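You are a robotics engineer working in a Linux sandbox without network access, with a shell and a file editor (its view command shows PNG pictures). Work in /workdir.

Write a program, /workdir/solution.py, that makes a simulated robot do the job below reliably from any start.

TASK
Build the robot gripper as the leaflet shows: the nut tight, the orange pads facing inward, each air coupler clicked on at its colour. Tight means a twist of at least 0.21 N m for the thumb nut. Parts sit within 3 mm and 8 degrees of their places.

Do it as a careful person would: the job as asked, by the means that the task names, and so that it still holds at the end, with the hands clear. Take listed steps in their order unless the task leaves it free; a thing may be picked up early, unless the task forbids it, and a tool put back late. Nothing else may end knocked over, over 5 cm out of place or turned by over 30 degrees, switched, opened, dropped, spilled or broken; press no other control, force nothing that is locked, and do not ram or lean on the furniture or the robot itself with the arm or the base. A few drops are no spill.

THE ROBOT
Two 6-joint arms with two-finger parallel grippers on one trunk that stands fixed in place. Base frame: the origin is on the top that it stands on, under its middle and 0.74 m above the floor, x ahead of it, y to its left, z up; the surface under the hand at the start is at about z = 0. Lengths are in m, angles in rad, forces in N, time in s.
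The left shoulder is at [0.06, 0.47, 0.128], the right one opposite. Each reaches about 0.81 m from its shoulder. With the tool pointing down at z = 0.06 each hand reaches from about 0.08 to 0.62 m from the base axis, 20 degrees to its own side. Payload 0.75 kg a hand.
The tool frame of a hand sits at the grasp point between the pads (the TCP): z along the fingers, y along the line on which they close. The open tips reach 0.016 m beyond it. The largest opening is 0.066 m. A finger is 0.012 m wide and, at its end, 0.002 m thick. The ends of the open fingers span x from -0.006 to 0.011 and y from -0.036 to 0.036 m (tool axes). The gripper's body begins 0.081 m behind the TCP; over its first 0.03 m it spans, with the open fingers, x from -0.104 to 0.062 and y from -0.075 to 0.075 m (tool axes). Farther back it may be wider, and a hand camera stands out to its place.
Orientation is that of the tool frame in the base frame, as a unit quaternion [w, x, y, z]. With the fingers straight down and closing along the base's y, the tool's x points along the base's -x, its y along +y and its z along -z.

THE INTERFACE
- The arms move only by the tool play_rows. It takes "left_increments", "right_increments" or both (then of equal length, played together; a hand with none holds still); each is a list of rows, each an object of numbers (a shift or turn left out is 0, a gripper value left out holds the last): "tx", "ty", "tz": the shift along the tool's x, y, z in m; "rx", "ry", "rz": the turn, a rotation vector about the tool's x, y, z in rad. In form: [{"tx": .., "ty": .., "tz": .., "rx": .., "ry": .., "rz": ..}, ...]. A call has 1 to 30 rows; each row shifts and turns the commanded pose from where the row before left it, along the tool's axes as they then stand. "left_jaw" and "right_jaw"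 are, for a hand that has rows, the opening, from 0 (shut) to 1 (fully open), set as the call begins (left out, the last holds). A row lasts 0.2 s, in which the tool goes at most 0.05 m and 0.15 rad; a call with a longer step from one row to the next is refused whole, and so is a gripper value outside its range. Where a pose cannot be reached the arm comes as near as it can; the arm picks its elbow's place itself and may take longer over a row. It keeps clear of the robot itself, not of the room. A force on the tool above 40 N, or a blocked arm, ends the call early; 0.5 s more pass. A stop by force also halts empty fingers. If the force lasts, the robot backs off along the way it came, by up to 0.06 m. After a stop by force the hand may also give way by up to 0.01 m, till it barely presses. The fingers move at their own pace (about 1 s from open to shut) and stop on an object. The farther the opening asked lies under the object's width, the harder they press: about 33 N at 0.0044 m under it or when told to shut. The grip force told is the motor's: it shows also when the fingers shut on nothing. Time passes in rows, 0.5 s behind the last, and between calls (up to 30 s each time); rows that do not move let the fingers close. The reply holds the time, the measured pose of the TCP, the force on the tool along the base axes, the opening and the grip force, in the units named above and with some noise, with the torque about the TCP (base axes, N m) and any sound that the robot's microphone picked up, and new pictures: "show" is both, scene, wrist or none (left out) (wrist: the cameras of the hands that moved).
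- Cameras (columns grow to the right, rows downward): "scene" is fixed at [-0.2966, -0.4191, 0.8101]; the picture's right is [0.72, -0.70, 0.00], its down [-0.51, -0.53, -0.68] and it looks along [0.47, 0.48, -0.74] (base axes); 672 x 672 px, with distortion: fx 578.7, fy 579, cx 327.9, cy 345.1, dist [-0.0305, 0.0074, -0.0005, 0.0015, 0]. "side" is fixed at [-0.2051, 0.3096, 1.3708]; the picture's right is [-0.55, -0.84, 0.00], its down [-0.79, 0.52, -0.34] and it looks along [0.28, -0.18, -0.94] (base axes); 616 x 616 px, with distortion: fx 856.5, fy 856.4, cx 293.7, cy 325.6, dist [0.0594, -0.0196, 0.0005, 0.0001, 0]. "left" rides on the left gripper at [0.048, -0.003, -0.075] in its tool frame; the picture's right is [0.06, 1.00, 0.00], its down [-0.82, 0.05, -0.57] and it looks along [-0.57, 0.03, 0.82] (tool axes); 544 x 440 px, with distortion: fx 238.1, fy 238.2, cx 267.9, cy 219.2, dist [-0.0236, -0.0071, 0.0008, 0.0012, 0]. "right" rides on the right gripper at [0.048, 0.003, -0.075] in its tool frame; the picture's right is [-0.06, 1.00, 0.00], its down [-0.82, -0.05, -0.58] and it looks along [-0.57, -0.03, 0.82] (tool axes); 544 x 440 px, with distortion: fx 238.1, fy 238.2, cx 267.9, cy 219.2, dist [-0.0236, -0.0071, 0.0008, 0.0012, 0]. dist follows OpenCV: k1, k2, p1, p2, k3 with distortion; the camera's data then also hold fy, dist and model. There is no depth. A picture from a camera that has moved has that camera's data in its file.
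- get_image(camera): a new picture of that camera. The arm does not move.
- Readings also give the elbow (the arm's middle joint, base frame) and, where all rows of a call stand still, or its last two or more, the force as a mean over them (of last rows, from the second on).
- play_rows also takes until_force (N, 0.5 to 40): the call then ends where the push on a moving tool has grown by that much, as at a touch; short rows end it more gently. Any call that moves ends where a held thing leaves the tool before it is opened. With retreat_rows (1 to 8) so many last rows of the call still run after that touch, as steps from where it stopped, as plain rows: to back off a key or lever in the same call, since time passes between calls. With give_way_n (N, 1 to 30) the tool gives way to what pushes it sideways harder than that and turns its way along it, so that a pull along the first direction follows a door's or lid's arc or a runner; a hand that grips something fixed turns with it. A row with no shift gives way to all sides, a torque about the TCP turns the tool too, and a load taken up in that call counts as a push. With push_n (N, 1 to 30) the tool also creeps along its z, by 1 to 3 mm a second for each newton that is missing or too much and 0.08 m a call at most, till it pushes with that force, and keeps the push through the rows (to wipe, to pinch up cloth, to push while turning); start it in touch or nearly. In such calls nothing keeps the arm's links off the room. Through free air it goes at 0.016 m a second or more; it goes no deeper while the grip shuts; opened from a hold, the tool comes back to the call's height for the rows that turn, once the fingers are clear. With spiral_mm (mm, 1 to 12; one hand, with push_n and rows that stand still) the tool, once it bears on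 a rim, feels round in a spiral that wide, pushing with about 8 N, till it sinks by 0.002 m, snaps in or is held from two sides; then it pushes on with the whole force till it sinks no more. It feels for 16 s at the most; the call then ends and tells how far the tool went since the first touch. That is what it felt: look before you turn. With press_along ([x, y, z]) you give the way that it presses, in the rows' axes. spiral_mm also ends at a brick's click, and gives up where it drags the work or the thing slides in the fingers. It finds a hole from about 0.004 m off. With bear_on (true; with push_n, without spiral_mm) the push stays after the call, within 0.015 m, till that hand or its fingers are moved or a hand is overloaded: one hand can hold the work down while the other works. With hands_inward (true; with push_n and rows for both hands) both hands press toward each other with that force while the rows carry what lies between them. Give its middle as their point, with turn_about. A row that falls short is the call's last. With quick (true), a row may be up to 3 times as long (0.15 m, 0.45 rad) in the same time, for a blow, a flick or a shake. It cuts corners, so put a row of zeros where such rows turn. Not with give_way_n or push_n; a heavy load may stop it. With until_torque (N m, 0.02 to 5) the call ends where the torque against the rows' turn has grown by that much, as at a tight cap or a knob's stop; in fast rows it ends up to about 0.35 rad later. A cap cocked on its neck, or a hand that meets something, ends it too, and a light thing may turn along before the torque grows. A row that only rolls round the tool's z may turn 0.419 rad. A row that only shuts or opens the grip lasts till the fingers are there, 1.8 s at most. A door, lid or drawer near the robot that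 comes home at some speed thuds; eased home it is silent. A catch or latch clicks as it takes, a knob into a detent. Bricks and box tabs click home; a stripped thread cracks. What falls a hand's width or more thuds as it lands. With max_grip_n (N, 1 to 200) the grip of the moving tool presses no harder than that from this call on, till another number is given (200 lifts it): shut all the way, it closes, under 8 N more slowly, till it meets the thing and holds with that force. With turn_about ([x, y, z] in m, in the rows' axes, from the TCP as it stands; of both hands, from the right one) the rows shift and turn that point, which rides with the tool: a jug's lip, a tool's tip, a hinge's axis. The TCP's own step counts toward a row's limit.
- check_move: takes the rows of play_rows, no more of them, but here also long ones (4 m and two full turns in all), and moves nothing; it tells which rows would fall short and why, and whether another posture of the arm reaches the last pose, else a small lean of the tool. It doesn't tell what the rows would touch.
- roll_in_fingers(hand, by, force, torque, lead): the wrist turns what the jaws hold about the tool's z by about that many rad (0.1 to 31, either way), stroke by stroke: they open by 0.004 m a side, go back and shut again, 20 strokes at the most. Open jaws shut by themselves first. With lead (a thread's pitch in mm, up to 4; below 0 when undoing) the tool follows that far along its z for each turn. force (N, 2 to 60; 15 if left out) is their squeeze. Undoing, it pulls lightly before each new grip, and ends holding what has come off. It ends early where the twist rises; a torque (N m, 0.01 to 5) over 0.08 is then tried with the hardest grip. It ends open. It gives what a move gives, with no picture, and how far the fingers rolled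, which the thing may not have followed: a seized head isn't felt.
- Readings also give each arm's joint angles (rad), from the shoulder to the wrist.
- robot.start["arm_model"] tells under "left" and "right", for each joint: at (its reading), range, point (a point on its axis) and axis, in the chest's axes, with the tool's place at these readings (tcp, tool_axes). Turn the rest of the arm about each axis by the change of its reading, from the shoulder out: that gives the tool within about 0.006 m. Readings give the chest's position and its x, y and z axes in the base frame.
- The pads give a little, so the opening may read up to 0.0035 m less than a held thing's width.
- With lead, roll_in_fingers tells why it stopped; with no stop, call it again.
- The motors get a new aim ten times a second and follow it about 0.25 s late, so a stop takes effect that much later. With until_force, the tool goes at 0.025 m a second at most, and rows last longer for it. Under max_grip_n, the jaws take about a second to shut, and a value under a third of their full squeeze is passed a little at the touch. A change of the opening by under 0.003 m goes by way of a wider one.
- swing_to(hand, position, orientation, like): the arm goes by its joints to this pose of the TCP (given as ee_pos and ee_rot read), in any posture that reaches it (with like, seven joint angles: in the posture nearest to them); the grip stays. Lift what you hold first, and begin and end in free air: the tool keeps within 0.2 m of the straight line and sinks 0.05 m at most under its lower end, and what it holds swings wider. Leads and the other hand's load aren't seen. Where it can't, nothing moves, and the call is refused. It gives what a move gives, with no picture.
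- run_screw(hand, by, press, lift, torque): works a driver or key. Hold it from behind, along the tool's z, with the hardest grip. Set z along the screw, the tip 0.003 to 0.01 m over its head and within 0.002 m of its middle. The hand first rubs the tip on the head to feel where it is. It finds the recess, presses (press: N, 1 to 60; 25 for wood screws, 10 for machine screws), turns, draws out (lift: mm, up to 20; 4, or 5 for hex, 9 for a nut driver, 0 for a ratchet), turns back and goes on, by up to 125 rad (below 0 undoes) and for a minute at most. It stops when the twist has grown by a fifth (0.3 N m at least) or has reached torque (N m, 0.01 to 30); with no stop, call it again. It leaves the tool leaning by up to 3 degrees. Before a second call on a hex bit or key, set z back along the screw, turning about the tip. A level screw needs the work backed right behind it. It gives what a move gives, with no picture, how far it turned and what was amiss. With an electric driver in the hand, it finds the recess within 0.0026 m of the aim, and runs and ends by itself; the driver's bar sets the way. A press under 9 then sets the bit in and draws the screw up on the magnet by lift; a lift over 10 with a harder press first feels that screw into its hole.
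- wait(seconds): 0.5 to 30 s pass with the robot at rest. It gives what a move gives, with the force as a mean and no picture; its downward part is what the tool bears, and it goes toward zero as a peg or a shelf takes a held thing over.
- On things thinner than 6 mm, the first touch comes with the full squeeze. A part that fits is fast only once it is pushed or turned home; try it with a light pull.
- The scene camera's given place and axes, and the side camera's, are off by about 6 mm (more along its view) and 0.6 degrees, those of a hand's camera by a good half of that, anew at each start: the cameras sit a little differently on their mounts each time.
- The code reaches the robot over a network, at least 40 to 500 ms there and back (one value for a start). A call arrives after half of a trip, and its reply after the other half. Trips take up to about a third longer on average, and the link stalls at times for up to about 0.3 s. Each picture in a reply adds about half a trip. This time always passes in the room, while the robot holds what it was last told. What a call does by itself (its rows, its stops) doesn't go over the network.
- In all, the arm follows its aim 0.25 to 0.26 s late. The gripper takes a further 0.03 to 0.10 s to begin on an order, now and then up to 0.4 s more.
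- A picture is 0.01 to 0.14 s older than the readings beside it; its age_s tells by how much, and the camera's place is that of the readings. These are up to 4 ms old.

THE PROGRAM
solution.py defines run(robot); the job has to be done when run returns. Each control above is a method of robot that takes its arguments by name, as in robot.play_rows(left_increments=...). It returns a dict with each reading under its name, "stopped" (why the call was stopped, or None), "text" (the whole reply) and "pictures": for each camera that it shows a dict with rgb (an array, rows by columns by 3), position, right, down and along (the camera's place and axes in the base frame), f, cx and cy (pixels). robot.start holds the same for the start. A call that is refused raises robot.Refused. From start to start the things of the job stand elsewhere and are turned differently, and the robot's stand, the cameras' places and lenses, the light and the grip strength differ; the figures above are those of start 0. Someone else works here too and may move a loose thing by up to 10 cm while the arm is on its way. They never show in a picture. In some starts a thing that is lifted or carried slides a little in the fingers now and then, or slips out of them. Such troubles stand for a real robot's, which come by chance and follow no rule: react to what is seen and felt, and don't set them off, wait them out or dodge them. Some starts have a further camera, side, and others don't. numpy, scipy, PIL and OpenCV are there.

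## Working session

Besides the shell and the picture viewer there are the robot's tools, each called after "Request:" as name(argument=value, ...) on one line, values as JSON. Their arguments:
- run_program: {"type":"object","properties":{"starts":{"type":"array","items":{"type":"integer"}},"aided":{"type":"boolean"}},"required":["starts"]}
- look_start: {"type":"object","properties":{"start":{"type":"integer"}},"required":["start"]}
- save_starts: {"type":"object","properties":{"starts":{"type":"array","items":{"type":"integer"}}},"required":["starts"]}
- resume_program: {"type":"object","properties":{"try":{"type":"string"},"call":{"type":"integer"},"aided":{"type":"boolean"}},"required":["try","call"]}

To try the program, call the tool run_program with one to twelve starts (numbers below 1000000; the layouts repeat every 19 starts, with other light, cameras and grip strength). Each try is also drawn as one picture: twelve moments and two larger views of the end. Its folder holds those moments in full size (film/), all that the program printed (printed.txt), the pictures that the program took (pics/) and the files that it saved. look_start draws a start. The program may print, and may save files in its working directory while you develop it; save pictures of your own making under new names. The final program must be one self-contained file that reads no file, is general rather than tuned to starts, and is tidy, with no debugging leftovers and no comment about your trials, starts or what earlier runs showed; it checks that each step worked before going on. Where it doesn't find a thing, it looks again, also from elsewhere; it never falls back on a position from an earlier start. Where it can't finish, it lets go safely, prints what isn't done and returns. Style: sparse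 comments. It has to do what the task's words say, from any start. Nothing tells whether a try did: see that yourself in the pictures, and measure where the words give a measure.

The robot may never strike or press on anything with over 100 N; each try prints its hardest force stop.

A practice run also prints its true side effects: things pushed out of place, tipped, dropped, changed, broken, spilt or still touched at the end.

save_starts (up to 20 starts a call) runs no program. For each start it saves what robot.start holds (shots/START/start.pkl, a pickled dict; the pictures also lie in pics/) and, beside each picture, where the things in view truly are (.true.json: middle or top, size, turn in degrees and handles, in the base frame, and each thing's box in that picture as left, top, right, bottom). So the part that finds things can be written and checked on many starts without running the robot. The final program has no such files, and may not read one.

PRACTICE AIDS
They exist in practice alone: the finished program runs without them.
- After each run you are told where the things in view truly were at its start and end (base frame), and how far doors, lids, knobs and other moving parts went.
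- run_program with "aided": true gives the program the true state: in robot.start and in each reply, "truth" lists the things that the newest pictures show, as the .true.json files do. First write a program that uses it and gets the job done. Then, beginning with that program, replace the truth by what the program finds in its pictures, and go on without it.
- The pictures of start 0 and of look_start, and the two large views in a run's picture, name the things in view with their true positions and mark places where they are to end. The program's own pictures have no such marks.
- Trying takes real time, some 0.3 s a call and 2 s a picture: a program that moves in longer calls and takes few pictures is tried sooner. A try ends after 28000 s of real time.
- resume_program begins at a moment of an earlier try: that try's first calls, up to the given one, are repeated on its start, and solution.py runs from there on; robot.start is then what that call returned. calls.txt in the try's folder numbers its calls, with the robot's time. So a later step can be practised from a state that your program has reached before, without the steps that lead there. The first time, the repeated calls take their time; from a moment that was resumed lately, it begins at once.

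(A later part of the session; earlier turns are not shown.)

View /workdir/v/a.png

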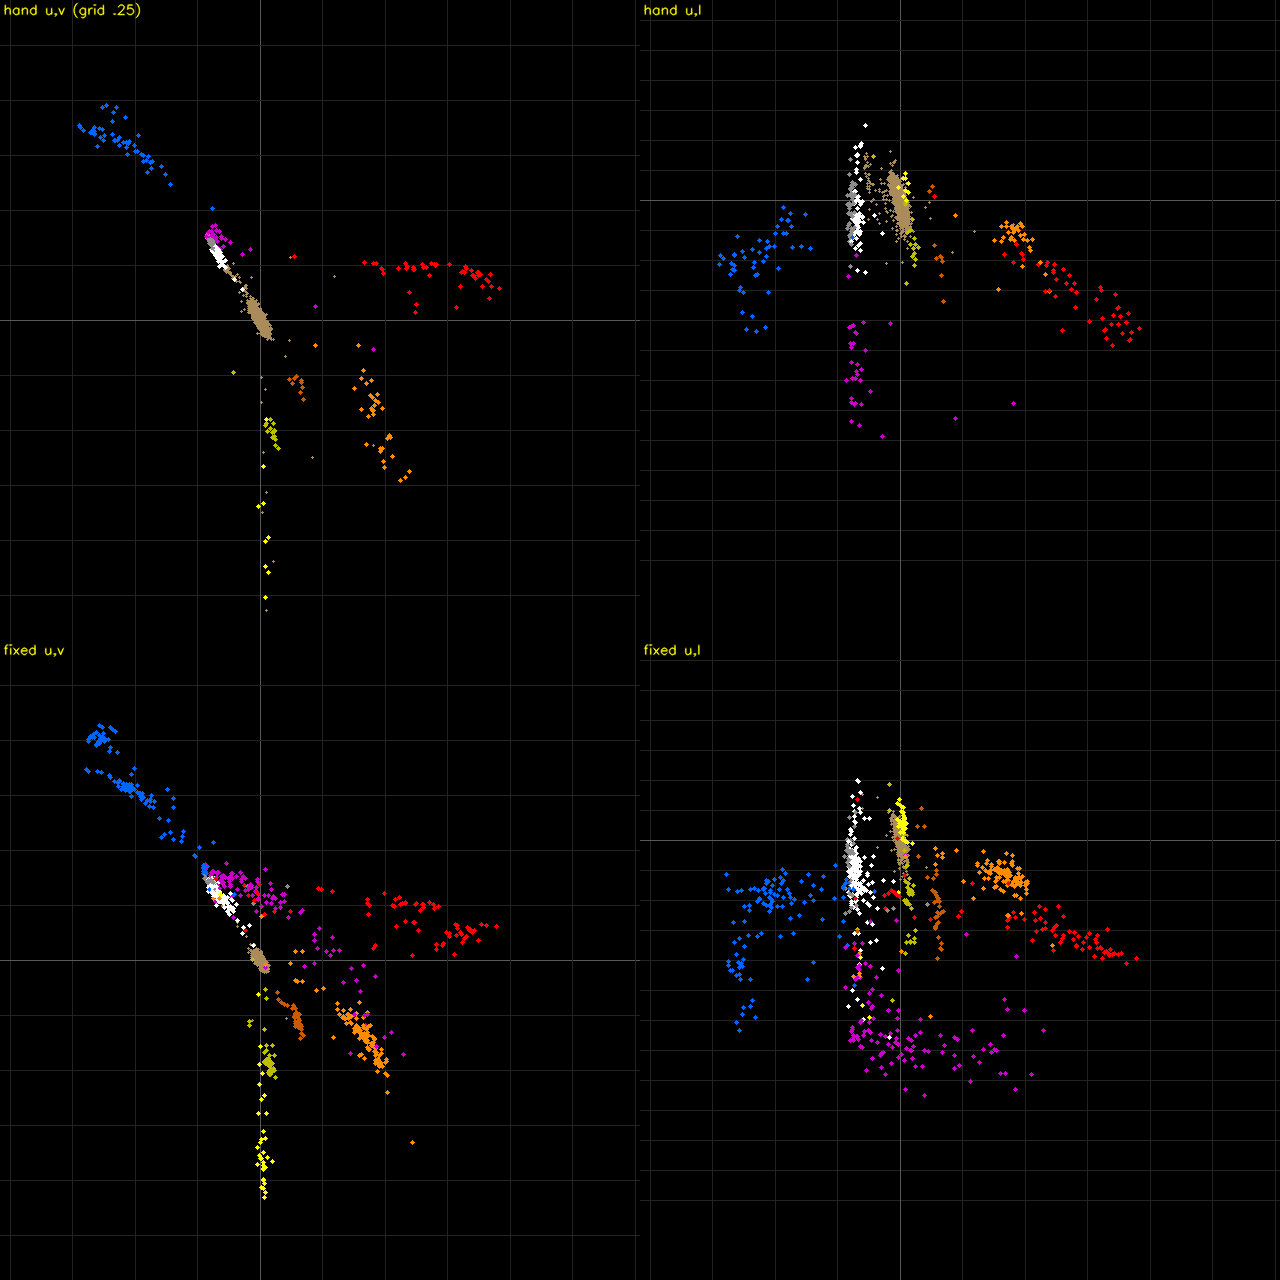

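```bash
cd /workdir; wc -l lib_*.py; cat lib_geo.py lib_parts.py
```

```text
  190 lib_arm.py
   63 lib_cal.py
   49 lib_dev.py
  262 lib_geo.py
  198 lib_job.py
   61 lib_parts.py
  157 lib_plan.py
  980 total
import cv2
import numpy as np
from scipy.spatial.transform import Rotation

# Lengths are in mm and angles in rad, except where the robot is addressed.
DEG = np.pi / 180
UP = np.array([0., 0., 1.])
DOWN = np.diag([-1., 1., -1.])
inv = np.linalg.inv
norm = np.linalg.norm


class Trouble(Exception):
    """A step didn't go as planned."""


def proper(R):
    return Rotation.from_matrix(R).as_matrix()


def rot(v):
    return cv2.Rodrigues(np.array(v, float))[0]


def rotvec(R):
    return Rotation.from_matrix(R).as_rotvec()


def pose(p=(0, 0, 0), R=None):
    T = np.eye(4)
    T[:3, 3] = p
    if R is not None:
        T[:3, :3] = R
    return T


def flat(x=0., y=0., yaw=0., z=0.):
    return pose((x, y, z), rot(UP * yaw))


def twist(x):
    return pose(x[:3], rot(x[3:6]))


def untwist(T):
    return np.r_[T[:3, 3], rotvec(T[:3, :3])]


def carry(T, P):
    return P @ T[:3, :3].T + T[:3, 3]


def yaw_of(T):
    return np.arctan2(T[1, 0], T[0, 0])


def wrap(a):
    return (a + np.pi) % (2 * np.pi) - np.pi


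class Box:
    def __init__(self, x, y, z, colour, yaw=0.):
        self.lo, self.hi = np.array([x, y, z], float).T
        self.colour, self.R = colour, rot(UP * yaw)

    def depth(self, P):
        Q = P @ self.R
        return np.minimum(Q - self.lo, self.hi - Q).min(-1)

    def edges(self, step):
        out = []
        for i, t in enumerate(np.eye(3)):
            j, k = (i + 1) % 3, (i + 2) % 3
            n = max(2, int((self.hi[i] - self.lo[i]) / step))
            along = np.linspace(self.lo[i], self.hi[i], n + 2)[1:-1]
            for u in (self.lo[j], self.hi[j]):
                for v in (self.lo[k], self.hi[k]):
                    p = np.zeros((n, 3))
                    p[:, i], p[:, j], p[:, k] = along, u, v
                    out.append(np.stack([p, p * 0 + t, p * 0 + np.eye(3)[j]], 1) @ self.R.T)
        return np.concatenate(out)


class Cylinder:
    def __init__(self, r, z, colour, at=(0., 0.)):
        self.r, self.z, self.colour, self.at = r, z, colour, np.array(at[:2], float)

    def depth(self, P):
        radial = self.r - np.hypot(P[..., 0] - self.at[0], P[..., 1] - self.at[1])
        return np.minimum(radial, np.minimum(P[..., 2] - self.z[0], self.z[1] - P[..., 2]))

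    def edges(self, step):
        n = max(16, int(2 * np.pi * self.r / step))
        a = (np.arange(n) + .5) * 2 * np.pi / n
        out = np.stack([np.cos(a), np.sin(a), 0 * a], 1)
        return np.concatenate([np.stack([out * self.r + np.r_[self.at, z], np.cross(UP, out), out], 1)
                               for z in self.z])

    def outline(self, eye, step):
        d = eye[:2] - self.at
        if norm(d) < 1.5 * self.r:
            return np.zeros((0, 3, 3))
        n = max(2, int((self.z[1] - self.z[0]) / step / 2))
        rows = []
        for side in (-1, 1):
            a = np.arctan2(d[1], d[0]) + side * np.arccos(self.r / norm(d))
            out = np.array([np.cos(a), np.sin(a), 0])
            rows += [[out * self.r + np.r_[self.at, z], UP, out] for z in np.linspace(*self.z, n + 2)[1:-1]]
        return np.array(rows)


class Shape:
    """Solids laid over one another in order; a solid of colour 0 is a hollow."""

    def __init__(self, solids, step=1.3):
        self.solids, self.step = solids, step
        E = np.concatenate([s.edges(step) for s in solids])
        a, b = 0.05 * E[:, 2], 0.05 * np.cross(E[:, 1], E[:, 2])
        near = np.stack([self.colour(E[:, 0] + i * a + j * b) for i in (-1, 1) for j in (-1, 1)], 1)
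        filled = (near > 0).sum(1)
        two_tone = (filled == 2) & (near.sum(1) != 2 * near.max(1))
        E = E[(filled == 1) | two_tone]
        self.corners = E[np.unique(E[:, :2].reshape(-1, 6).round(2), axis=0, return_index=True)[1]]
        self.radius = norm(E[:, 0, :2], axis=1).max()
        self.height = E[:, 0, 2].max()

    def colour(self, P):
        c = np.zeros(P.shape[:-1], int)
        for s in self.solids:
            c[s.depth(P) > 0] = s.colour
        return c

    def depth(self, P):
        d = np.full(P.shape[:-1], -1e3)
        for s in self.solids:
            d = np.maximum(d, s.depth(P)) if s.colour else np.minimum(d, -s.depth(P))
        return d

    def edges(self, eye):
        out = [self.corners]
        for s in self.solids:
            if isinstance(s, Cylinder) and s.colour and s.z[1] - s.z[0] > 4:
                E = s.outline(eye, self.step)
                out.append(E[(self.depth(E[:, 0] + 0.1 * E[:, 2]) < 0) & (self.depth(E[:, 0] - 0.1 * E[:, 2]) > 0)])
        return np.concatenate(out)


SIGHT = np.cumsum(np.linspace(0.5, 3.0, 48))


def hidden(P, eye, blockers):
    """Which points P have a blocker (pose, shape, margin) between them and the eye."""
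    d = eye - P
    length = norm(d, axis=1, keepdims=True)
    Q = P[:, None] + np.minimum(SIGHT, length)[..., None] * (d / length)[:, None]
    out = np.zeros(len(P), bool)
    for T, shape, margin in blockers:
        L = carry(inv(T), Q)
        close = (np.hypot(L[..., 0], L[..., 1]) < shape.radius + 3) & (L[..., 2] < shape.height + 3)
        hit = np.zeros(close.shape, bool)
        hit[close] = shape.depth(L[close]) > -margin
        out |= hit.any(1)
    return out


class View:
    def __init__(self, pic):
        self.rgb = pic['rgb']
        self.height, self.width = self.rgb.shape[:2]
        self.K = np.array([[pic['f'], 0, pic['cx']], [0, pic.get('fy', pic['f']), pic['cy']], [0, 0, 1.]])
        self.dist = np.array(pic.get('dist', np.zeros(5)), float)
        axes = np.stack([pic['right'], pic['down'], pic['along']], 1)
        self.T = pose(np.array(pic['position']) * 1e3, proper(axes))
        self.covered = np.zeros((self.height, self.width), np.uint8)
        self.img = cv2.GaussianBlur(self.rgb.astype(np.float32), (0, 0), 0.7)

    def project(self, P):
        z = np.maximum(P[..., 2], 1.)
        x, y = P[..., 0] / z, P[..., 1] / z
        k1, k2, p1, p2, k3 = self.dist
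        r2 = np.minimum(x * x + y * y, 3.)
        g = 1 + r2 * (k1 + r2 * (k2 + r2 * k3))
        u = x * g + 2 * p1 * x * y + p2 * (r2 + 2 * x * x)
        v = y * g + p1 * (r2 + 2 * y * y) + 2 * p2 * x * y
        return np.stack([u, v], -1) * self.K.diagonal()[:2] + self.K[:2, 2]

    def rays(self, uv):
        n = cv2.undistortPoints(np.array(uv, float).reshape(-1, 1, 2), self.K, self.dist).reshape(-1, 2)
        return np.c_[n, np.ones(len(n))]

    def within(self, uv, border=3):
        return ((uv > border) & (uv < np.array([self.width, self.height]) - 1 - border)).all(-1)

    def sample(self, uv, img=None):
        uv = np.clip(uv, -1e3, 1e4).astype(np.float32)
        return cv2.remap(self.img if img is None else img, uv[..., 0], uv[..., 1], cv2.INTER_LINEAR,
                         borderMode=cv2.BORDER_REPLICATE)

    def shows(self, P):
        uv = self.project(P)
        u, v = np.clip(uv + .5, 0, [self.width - 1, self.height - 1]).astype(int).T
        return self.within(uv) & (P[..., 2] > 10) & (self.covered[v, u] == 0).T

    def normals(self, T, E):
        uv = self.project(carry(T, E[:, 0]))
        t = self.project(carry(T, E[:, 0] + 0.1 * E[:, 1])) - uv
        t /= norm(t, axis=1, keepdims=True) + 1e-9
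        return uv, t, np.c_[t[:, 1], -t[:, 0]]

    def snap(self, T, E, reach):
        """For each model edge point, the nearby picture edge: place, normal and weight."""
        uv, t, n = self.normals(T, E)
        d = np.arange(-reach - 1, reach + 1.01, 0.5)
        grid = uv[:, None] + d[None, :, None] * n[:, None]
        profile = sum(self.sample(grid + k * t[:, None]) for k in (-1.3, 0, 1.3)) / 3
        g, d = norm(profile[:, 2:] - profile[:, :-2], axis=2), d[1:-1]
        peak = (g[:, 1:-1] >= g[:, 2:]) & (g[:, 1:-1] > g[:, :-2])
        worth = np.where(peak, np.sqrt(g[:, 1:-1]) * np.exp(-(d[1:-1] / reach) ** 2 * 0.7), 0)
        i, k = worth.argmax(1) + 1, np.arange(len(E))
        a, b, c = g[k, i - 1], g[k, i], g[k, i + 1]
        shift = d[i] + 0.25 * np.clip((a - c) / np.minimum(a - 2 * b + c, -1e-6), -1, 1)
        good = (worth.max(1) > 0) & self.within(uv)
        return uv + shift[:, None] * n, n, np.where(good, b * b / (b * b + 64), 0)


def fit(view, place, shape, x, information, reaches, blockers=None, edges=None):
    """Fits parameters x of place(x), a shape's pose in the camera, to the picture's edges.

    information: inverse covariance of the prior, which lies at x = 0.
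    Returns x, the picture's own information on it, and the share of edges that were met.
    """
    x = np.array(x, float)
    seen, share, E = np.zeros((len(x), len(x))), 0., None
    for count, reach in enumerate(reaches):
        T = place(x)
        if count % 2 == 0:
            E = visible(view, T, shape, blockers(x) if blockers else []) if edges is None else edges
        if len(E) < 8:
            return x, seen * 0, 0.
        target, n, weight = view.snap(T, E, reach)

        def miss(v):
            return ((view.project(carry(place(v), E[:, 0])) - target) * n).sum(1)

        scale = max(0.45, 0.22 * reach)
        J = np.stack([(miss(x + 1e-5 * e) - miss(x)) / 1e-5 for e in np.eye(len(x))], 1)
        for _ in range(5):
            r = miss(x)
            w = weight / (1 + (r / scale) ** 2) / (2 * scale) ** 2
            seen = (J.T * w) @ J
            x = x - np.linalg.solve(seen + information, (J.T * w) @ r + information @ x)
        share = float(np.mean(weight * np.exp(-miss(x) ** 2 / 2)))
    return x, seen, share


def visible(view, T, shape, blockers):
    eye = inv(T)[:3, 3]
    E = shape.edges(eye)
    P = carry(T, E[:, 0])
    keep = view.shows(P)
    E, P = E[keep], P[keep]
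    return E[~hidden(P, np.zeros(3), [(T, shape, -0.12)] + list(blockers))]
from lib_geo import *
STEEL, GREY, BLUE, RED, ORANGE, BLACK, YELLOW, BRASS, BRONZE = range(1, 10)
TOP = 51.
PORT = 47.1
POST = 7.3


def around(radius, degrees, z=0.):
    return flat(yaw=degrees * DEG) @ flat(radius, z=z)


def body_shape():
    solids = [Cylinder(62, (5, TOP), GREY)]
    solids += [Box((0, 55), (-10.4, 10.4), (TOP - 12, TOP), 0, a * DEG) for a in (60, 180, 300)]
    solids += [Cylinder(18.3, (TOP - 27, TOP), 0), Cylinder(6.1, (TOP - 20, TOP), 0, (PORT, 0)),
               Cylinder(3.8, (TOP - 27, TOP + 25), STEEL)]
    for angle, colour in ((120, RED), (240, BLUE)):
        at = around(PORT, angle)[:2, 3]
        solids += [Cylinder(12.4, (TOP - 1, TOP), colour, at), Cylinder(3.8, (TOP - .5, TOP + 10.7), BRASS, at)]
    return Shape(solids, 2.2)


def coupler_shape(colour):
    return Shape([Cylinder(7.4, (0, 17), STEEL), Cylinder(8.05, (15.8, 27), colour), Cylinder(3, (15, 27), 0)], 1.)


class Kind:
    """A sort of part. Its frame has z up from its foot and, if it has sides, x outward once fitted.

    hold: where the fingertips take it; widths: its width there, closing along its y and its x;
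    seats: its places in the body's frame; gates: the heights of its foot at which it must be in line.
    """

    def __init__(self, name, shape, hold, widths, seats, gates, short=0.):
        self.name, self.shape, self.hold, self.widths = name, shape, np.array(hold, float), widths
        self.seats, self.gates, self.round = seats, gates, len(widths) == 1
        self.short = short


BODY = Kind('body', body_shape(), (0, 0, 0), (0, 0), [], [])
PISTON = Kind('piston', Shape([Cylinder(17.45, (4.7, 12.5), STEEL), Cylinder(17.45, (4.7, 8.3), BLACK),
                               Cylinder(8.45, (12, 27), STEEL), Cylinder(4.6, (-1, 27), 0)]),
              (0, 0, 19.5), [17.6], [flat(z=TOP - 27)], [TOP + 25, TOP])
RING = Kind('bronze ring', Shape([Cylinder(17.1, (0, 13), BRONZE), Cylinder(10.6, (-1, 13), 0)]),
            (0, 0, 7), [35.6], [flat(z=TOP - 13)], [TOP], short=7.)
SLIDE = Kind('jaw slide', Shape([Box((-17.5, 17.5), (-9.45, 9.45), (0, 12.1), STEEL),
                                 Box((POST - 5.25, POST + 5.25), (-5.2, 5.2), (11, 26), STEEL)]),
             (POST, 0, 15), [11, 11], [around(36.5, a, TOP - 12) for a in (60, 180, 300)], [TOP])
COVER = Kind('round cover', Shape([Cylinder(27.8, (0, 10), BLUE), Cylinder(5, (-1, 10), 0)]),
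             (0, 0, 3), [56], [flat(z=TOP)], [TOP + 25])
NUT = Kind('thumb nut', Shape([Cylinder(13.65, (6.5, 17), BRASS), Cylinder(4.5, (-1, 17), 0)]),
           (0, 0, 7), [28], [flat(z=TOP + 10)], [TOP + 25])
FINGER = Kind('gripper finger', Shape([Box((-9.75, 9.75), (-9.65, 9.65), (0, 22.2), BLACK),
                                       Box((-9.2, 1.7), (-9.65, 9.65), (22, 52.5), BLACK),
                                       Box((-14.8, -9.2), (-9.65, 9.65), (34.4, 52.5), ORANGE)]),
              (-5, 0, 37), [20, 17], [around(36.5 + POST, a, TOP) for a in (60, 180, 300)], [TOP + 14])
RED_COUPLER = Kind('red air coupler', coupler_shape(RED), (0, 0, 16), [16], [around(PORT, 120, TOP)], [TOP + 10.7])
BLUE_COUPLER = Kind('blue air coupler', coupler_shape(BLUE), (0, 0, 16), [16], [around(PORT, 240, TOP)], [TOP + 10.7])
SENSOR = Kind('jaw sensor', Shape([Cylinder(5.7, (0, 31), STEEL), Cylinder(5.95, (30.3, 42), YELLOW)], 1.),
              (0, 0, 29), [12], [around(PORT, 0, TOP - 18)], [TOP])
ORDER = [PISTON, RING, SLIDE, SLIDE, SLIDE, COVER, NUT, FINGER, FINGER, FINGER, RED_COUPLER, BLUE_COUPLER, SENSOR]
```

```bash
cd /workdir; cat lib_arm.py lib_cal.py
```

```text
from lib_geo import *
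JOINTS = [0, 1, 3, 4, 5, 6]
TIP = 15.5
FULL_OPENING = 66.
# Outline of one finger as the hand's camera sees it: tool x, depth behind the pad, tool z.
FINGER_OUTLINE = np.array([[[8.7, 2.24, 14.5], [13.6, 13.3, -10.5]],
                           [[-1., 0., TIP], [7., 0., TIP]],
                           [[-2., .13, 13.5], [-16.4, 4.15, -25.5]]])


def both_fingers(P, opening):
    return [P * [1, s, 1] + [0, s * opening / 2, 0] for s in (-1, 1)]


def finger_edges(opening):
    rows = []
    for lines in both_fingers(FINGER_OUTLINE, opening):
        for (a, b), n in zip(lines, (14, 8, 20)):
            rows += [[p, (b - a) / norm(b - a), UP] for p in np.linspace(a, b, n)]
    return np.array(rows)


def hand_points(opening):
    """Points on the fingers' surface, and on the rest of the hand, in the tool frame."""
    wedge = [[x, t, TIP - d] for d in (0, 4, 8, 13, 19, 26, 34, 42)
             for x in np.linspace(-2.5 - .37 * d, 8.5 + .2 * d, 4) for t in (.1 * d, 2 + .44 * d)]
    root = [[x, t, z] for x in (-28, -5, 18) for t in (5, 25, 42) for z in (-35, -60)]
    housing = [[x, y, z] for x in (-110, -70, 35, 68) for y in (-28, 28) for z in (-75, -135)]
    housing += [[x, y, z] for x in (-35, 35) for y in (-78, 78) for z in (-78, -115)]
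    housing += [[x, y, -210] for x in (-45, 45) for y in (-45, 45)]
    return (np.concatenate(both_fingers(np.array(wedge), opening)),
            np.concatenate(both_fingers(np.array(root, float), opening) + [housing]))


class Arm:
    """One arm. Its poses are true ones: the joint readings plus calibrated offsets."""

    def __init__(self, robot, side):
        self.robot, self.side = robot, side
        start = robot.start
        model = start['arm_model'][side]
        chest = pose(np.array(start['chest position']) * 1e3, proper(np.array(start['chest axes']).T))
        self.zero, self.limits = np.array(model['at'])[JOINTS], np.array(model['range'])[JOINTS]
        axes = np.array(model['axis'])[JOINTS] @ chest[:3, :3].T
        self.axes = axes / norm(axes, axis=1, keepdims=True)
        self.points = carry(chest, np.array(model['point'])[JOINTS] * 1e3)
        self.rest = chest @ pose(np.array(model['tcp']) * 1e3, proper(np.array(model['tool_axes']).T))
        self.shoulder = self.points[1]
        self.wrist = carry(inv(self.rest), self.points[4])
        self.span = norm(self.points[2] - self.shoulder) + norm(self.points[4] - self.points[2])
        self.offsets, self.way = np.zeros(6), np.zeros(6)
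        self.take(start)
        self.aim, self.synced = self.q.copy(), False
        self.mount = self.nominal_mount = inv(self.fk(self.q)) @ View(start['pictures'][side]).T

    def chain(self, q):
        T, axes, points = np.eye(4), [], []
        for a, p, turn in zip(self.axes, self.points, q - self.zero):
            axes.append(T[:3, :3] @ a)
            points.append(carry(T, p))
            R = rot(a * turn)
            T = T @ pose(p - R @ p, R)
        return T @ self.rest, np.array(axes), np.array(points)

    def fk(self, q):
        return self.chain(q)[0]

    def jacobian(self, q):
        T, axes, points = self.chain(q)
        return T, np.c_[np.cross(axes, T[:3, 3] - points), axes].T

    def stretch(self, T):
        return norm(carry(T, self.wrist) - self.shoulder) / self.span

    def solve(self, T, near=None):
        """Joint readings at which the tool truly stands at T, or None."""
        if self.stretch(T) > 0.997:
            return None
        if near is None:
            q = np.array([0., 0.3, 1.3, 0., 1.6, 0.])
            here, there = self.chain(q)[2][4] - self.shoulder, carry(T, self.wrist) - self.shoulder
            q[0] = self.axes[0, 2] * wrap(np.arctan2(there[1], there[0]) - np.arctan2(here[1], here[0]))
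            q[5] = yaw_of(inv(self.fk(q)) @ T)
        else:
            q = near + self.offsets
        weight = np.r_[[2e-3] * 3, 1, 1, 1]
        for _ in range(30):
            F, J = self.jacobian(q)
            miss = weight * np.r_[T[:3, 3] - F[:3, 3], rotvec(T[:3, :3] @ F[:3, :3].T)]
            if np.abs(miss).max() < 2e-5:
                q = q - self.offsets
                q[5] = wrap(q[5]) if near is None else q[5]
                return q if self.room(q) > 0.02 else None
            J = J * weight[:, None]
            step = np.linalg.solve(J.T @ J + 1e-6 * np.eye(6), J.T @ miss)
            q = q + step * min(1, 0.4 / np.abs(step).max())
        return None

    def room(self, q):
        return np.minimum(q - self.limits[:, 0], self.limits[:, 1] - q).min()

    def softness(self, q):
        """How far each joint sags from its aim, and how far its friction holds it back."""
        T, axes, points = self.chain(q)
        load = np.zeros(3)
        for centre, weight in ((points[2], 5.9e-3), (points[4], 8.8e-3), (carry(T, UP * -110), 8.8e-3)):
            load -= np.cross(axes[:3], centre - points[:3])[:, 2] * weight
        sag = np.array([0, 2.14 * load[1], 1.77 * load[2], 0, 0, 0])
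        friction = np.array([5.5, 1.5 + 1.25 * abs(load[1]), 9.5, 2.5, 2.5, 6.5])
        return sag * 1e-3, friction * 1e-3

    def take(self, reply):
        q = np.array(reply[self.side + '_joint angles'])[JOINTS]
        T, J = self.jacobian(q)
        self.q = q + np.linalg.pinv(J[:3]) @ (np.array(reply[self.side + '_ee_pos']) * 1e3 - T[:3, 3])
        self.opening = reply[self.side + '_width'] * 1e3
        self.force = np.array(reply[self.side + '_contact_force'])
        self.reply = reply

    @property
    def tool(self):
        return self.fk(self.q + self.offsets)

    def swing(self, q):
        """Goes by the joints to the readings q."""
        sag, friction = self.softness(q)
        way = np.sign(q - self.q) * (np.abs(q - self.q) > 0.002)
        aim = q - sag + 0.85 * way * friction
        T = self.fk(aim)
        x, y, z, w = Rotation.from_matrix(T[:3, :3]).as_quat().tolist()
        self.take(self.robot.swing_to(hand=self.side, position=(T[:3, 3] / 1e3).tolist(),
                                      orientation=[w, x, y, z], like=np.insert(aim, 2, 0.).tolist()))
        self.aim, self.way, self.synced = aim, way, not self.reply['stopped']

    def play(self, rows, opening=None, **options):
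        options[self.side + '_increments'] = rows
        if opening is not None:
            options[self.side + '_jaw'] = float(np.clip(opening / FULL_OPENING, 0, 1))
        self.take(self.robot.play_rows(**options))
        if self.reply['stopped']:
            self.synced, self.way = False, np.zeros(6)

    def follow(self, path, **options):
        """Moves through true poses, leading each joint by its sag and friction."""
        q, way, aim, rows = self.q, self.way, self.aim, []
        sag, friction = self.softness(q)
        lead, anchor = (aim - q + sag) / friction, q
        for T in path:
            q = self.solve(T, q)
            if q is None:
                raise Trouble('out of reach')
            sag, friction = self.softness(q)
            moving = np.abs(q - anchor) > 7e-4
            turned = moving & (np.sign(q - anchor) != way)
            way = np.where(turned, np.sign(q - anchor), way)
            lead, anchor = np.where(turned, way, lead), np.where(moving, q, anchor)
            before, aim = self.fk(aim), q - sag + lead * friction
            step = untwist(inv(before) @ self.fk(aim))
            rows.append(dict(zip(('tx', 'ty', 'tz', 'rx', 'ry', 'rz'), (step / [1e3, 1e3, 1e3, 1, 1, 1]).tolist())))
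        self.aim, self.way = aim, way
        self.play(rows + [{}], **options)

    def line(self, T, pace=25., **options):
        """Moves straight to T, by at most pace mm a row."""
        here = self.tool
        shift, turn = T[:3, 3] - here[:3, 3], rotvec(here[:3, :3].T @ T[:3, :3])
        n = int(min(28, max(norm(shift) / pace, norm(turn) / 0.1) + 1))
        self.follow([pose(here[:3, 3] + u * shift, here[:3, :3] @ rot(u * turn))
                     for u in np.arange(1, n + 1) / n], **options)

    def grip(self, opening, **options):
        self.play([{}], opening, **options)

    def look(self):
        if self.side not in self.reply.get('pictures', {}):
            self.play([{}], show='wrist')
        return self.view(self.reply['pictures'][self.side])

    def view(self, picture):
        """The hand's picture, with its true pose and the fingers masked out."""
        view = View(picture)
        view.T = self.tool @ self.mount
        outline = np.array([[8.7, 0, TIP], [8.7, 2.2, TIP], [17.6, 22, -30], [19, 70, -32], [-30, 90, -62],
                            [-31, 8, -64], [-16.4, 4.1, -25.5], [-1.7, 0, TIP]])
        for corners in both_fingers(outline, self.opening):
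            P = carry(inv(self.mount), corners)
            uv = P[:, :2] / P[:, 2:] * view.K.diagonal()[:2] + view.K[:2, 2]
            cv2.fillPoly(view.covered, [uv.round().astype(np.int32)], 1)
        view.covered = cv2.dilate(view.covered, np.ones((7, 7), np.uint8))
        return view
from lib_arm import *
from lib_parts import *
from scipy.optimize import least_squares
COARSE = (20, 14, 9, 6, 4, 2.5, 2)
MEDIUM = (9, 6, 4, 2.5, 2)
FINE = (4, 2.5, 2)


def prior(*sigmas):
    return np.diag(1 / np.array(sigmas, float) ** 2)


def about(point, x):
    return pose(point) @ twist(x) @ pose(-np.array(point, float))


class Sighting:
    """A shape's pose in a hand's camera, with its uncertainty."""

    def __init__(self, arm, T, information):
        self.arm, self.q, self.T = arm, arm.q, T
        floor = np.diag([.35 ** 2] * 3 + [.003 ** 2] * 3)
        self.whiten = np.linalg.cholesky(inv(inv(information + 1e-6 * np.eye(6)) + floor)).T

    def miss(self, T):
        return self.whiten @ untwist(inv(self.T) @ T)


def sight_fingers(arm, view):
    T = inv(arm.mount) @ pose(UP * TIP)
    edges = finger_edges(arm.opening)
    edges[:, 0, 2] -= TIP
    x, seen, share = fit(view, lambda v: T @ twist(v), None, np.zeros(6), prior(5, 5, 5, .01, .01, .01),
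                         (14, 10) + MEDIUM, edges=edges)
    return [Sighting(arm, T @ twist(x), seen)] if share > 0.6 else []


def sight_body(arm, view, body):
    T = inv(view.T) @ body @ pose(UP * TOP)
    x, seen, share = fit(view, lambda v: T @ twist(v) @ pose(UP * -TOP), BODY.shape, np.zeros(6),
                         prior(15, 15, 15, .06, .06, .1), COARSE)
    note('sight', arm.side, share, x[:3], x[3:] / DEG)
    return [Sighting(arm, T @ twist(x), seen)] if share > 0.6 else []


def calibrate(arms, body, of_body, of_fingers):
    """Sets the arms' joint offsets and camera mounts from the sightings; returns the body's pose."""
    scale = np.r_[([.03] * 6 + [4] * 3 + [.008] * 3) * len(arms), 20, 20, .2]

    def adopt(z):
        v = z * scale
        for i, arm in enumerate(arms):
            arm.offsets, arm.mount = v[12 * i:12 * i + 6], arm.nominal_mount @ twist(v[12 * i + 6:12 * i + 12])
        return body @ flat(*v[-3:])

    def misses(z):
        top = adopt(z) @ pose(UP * TOP)
        return np.concatenate([z] + [s.miss(inv(s.arm.fk(s.q + s.arm.offsets) @ s.arm.mount) @ top) for s in of_body]
                              + [0.5 * s.miss(inv(s.arm.mount) @ pose(UP * TIP)) for s in of_fingers])

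    z = least_squares(misses, np.zeros(len(scale)), loss='soft_l1', f_scale=2, max_nfev=12, ftol=1e-3).x
    note('calibrate', len(of_body), np.sqrt(np.mean(misses(z)[len(z):] ** 2)), z[:6] * .03 / DEG, z[12:18] * .03 / DEG)
    return adopt(z)
```

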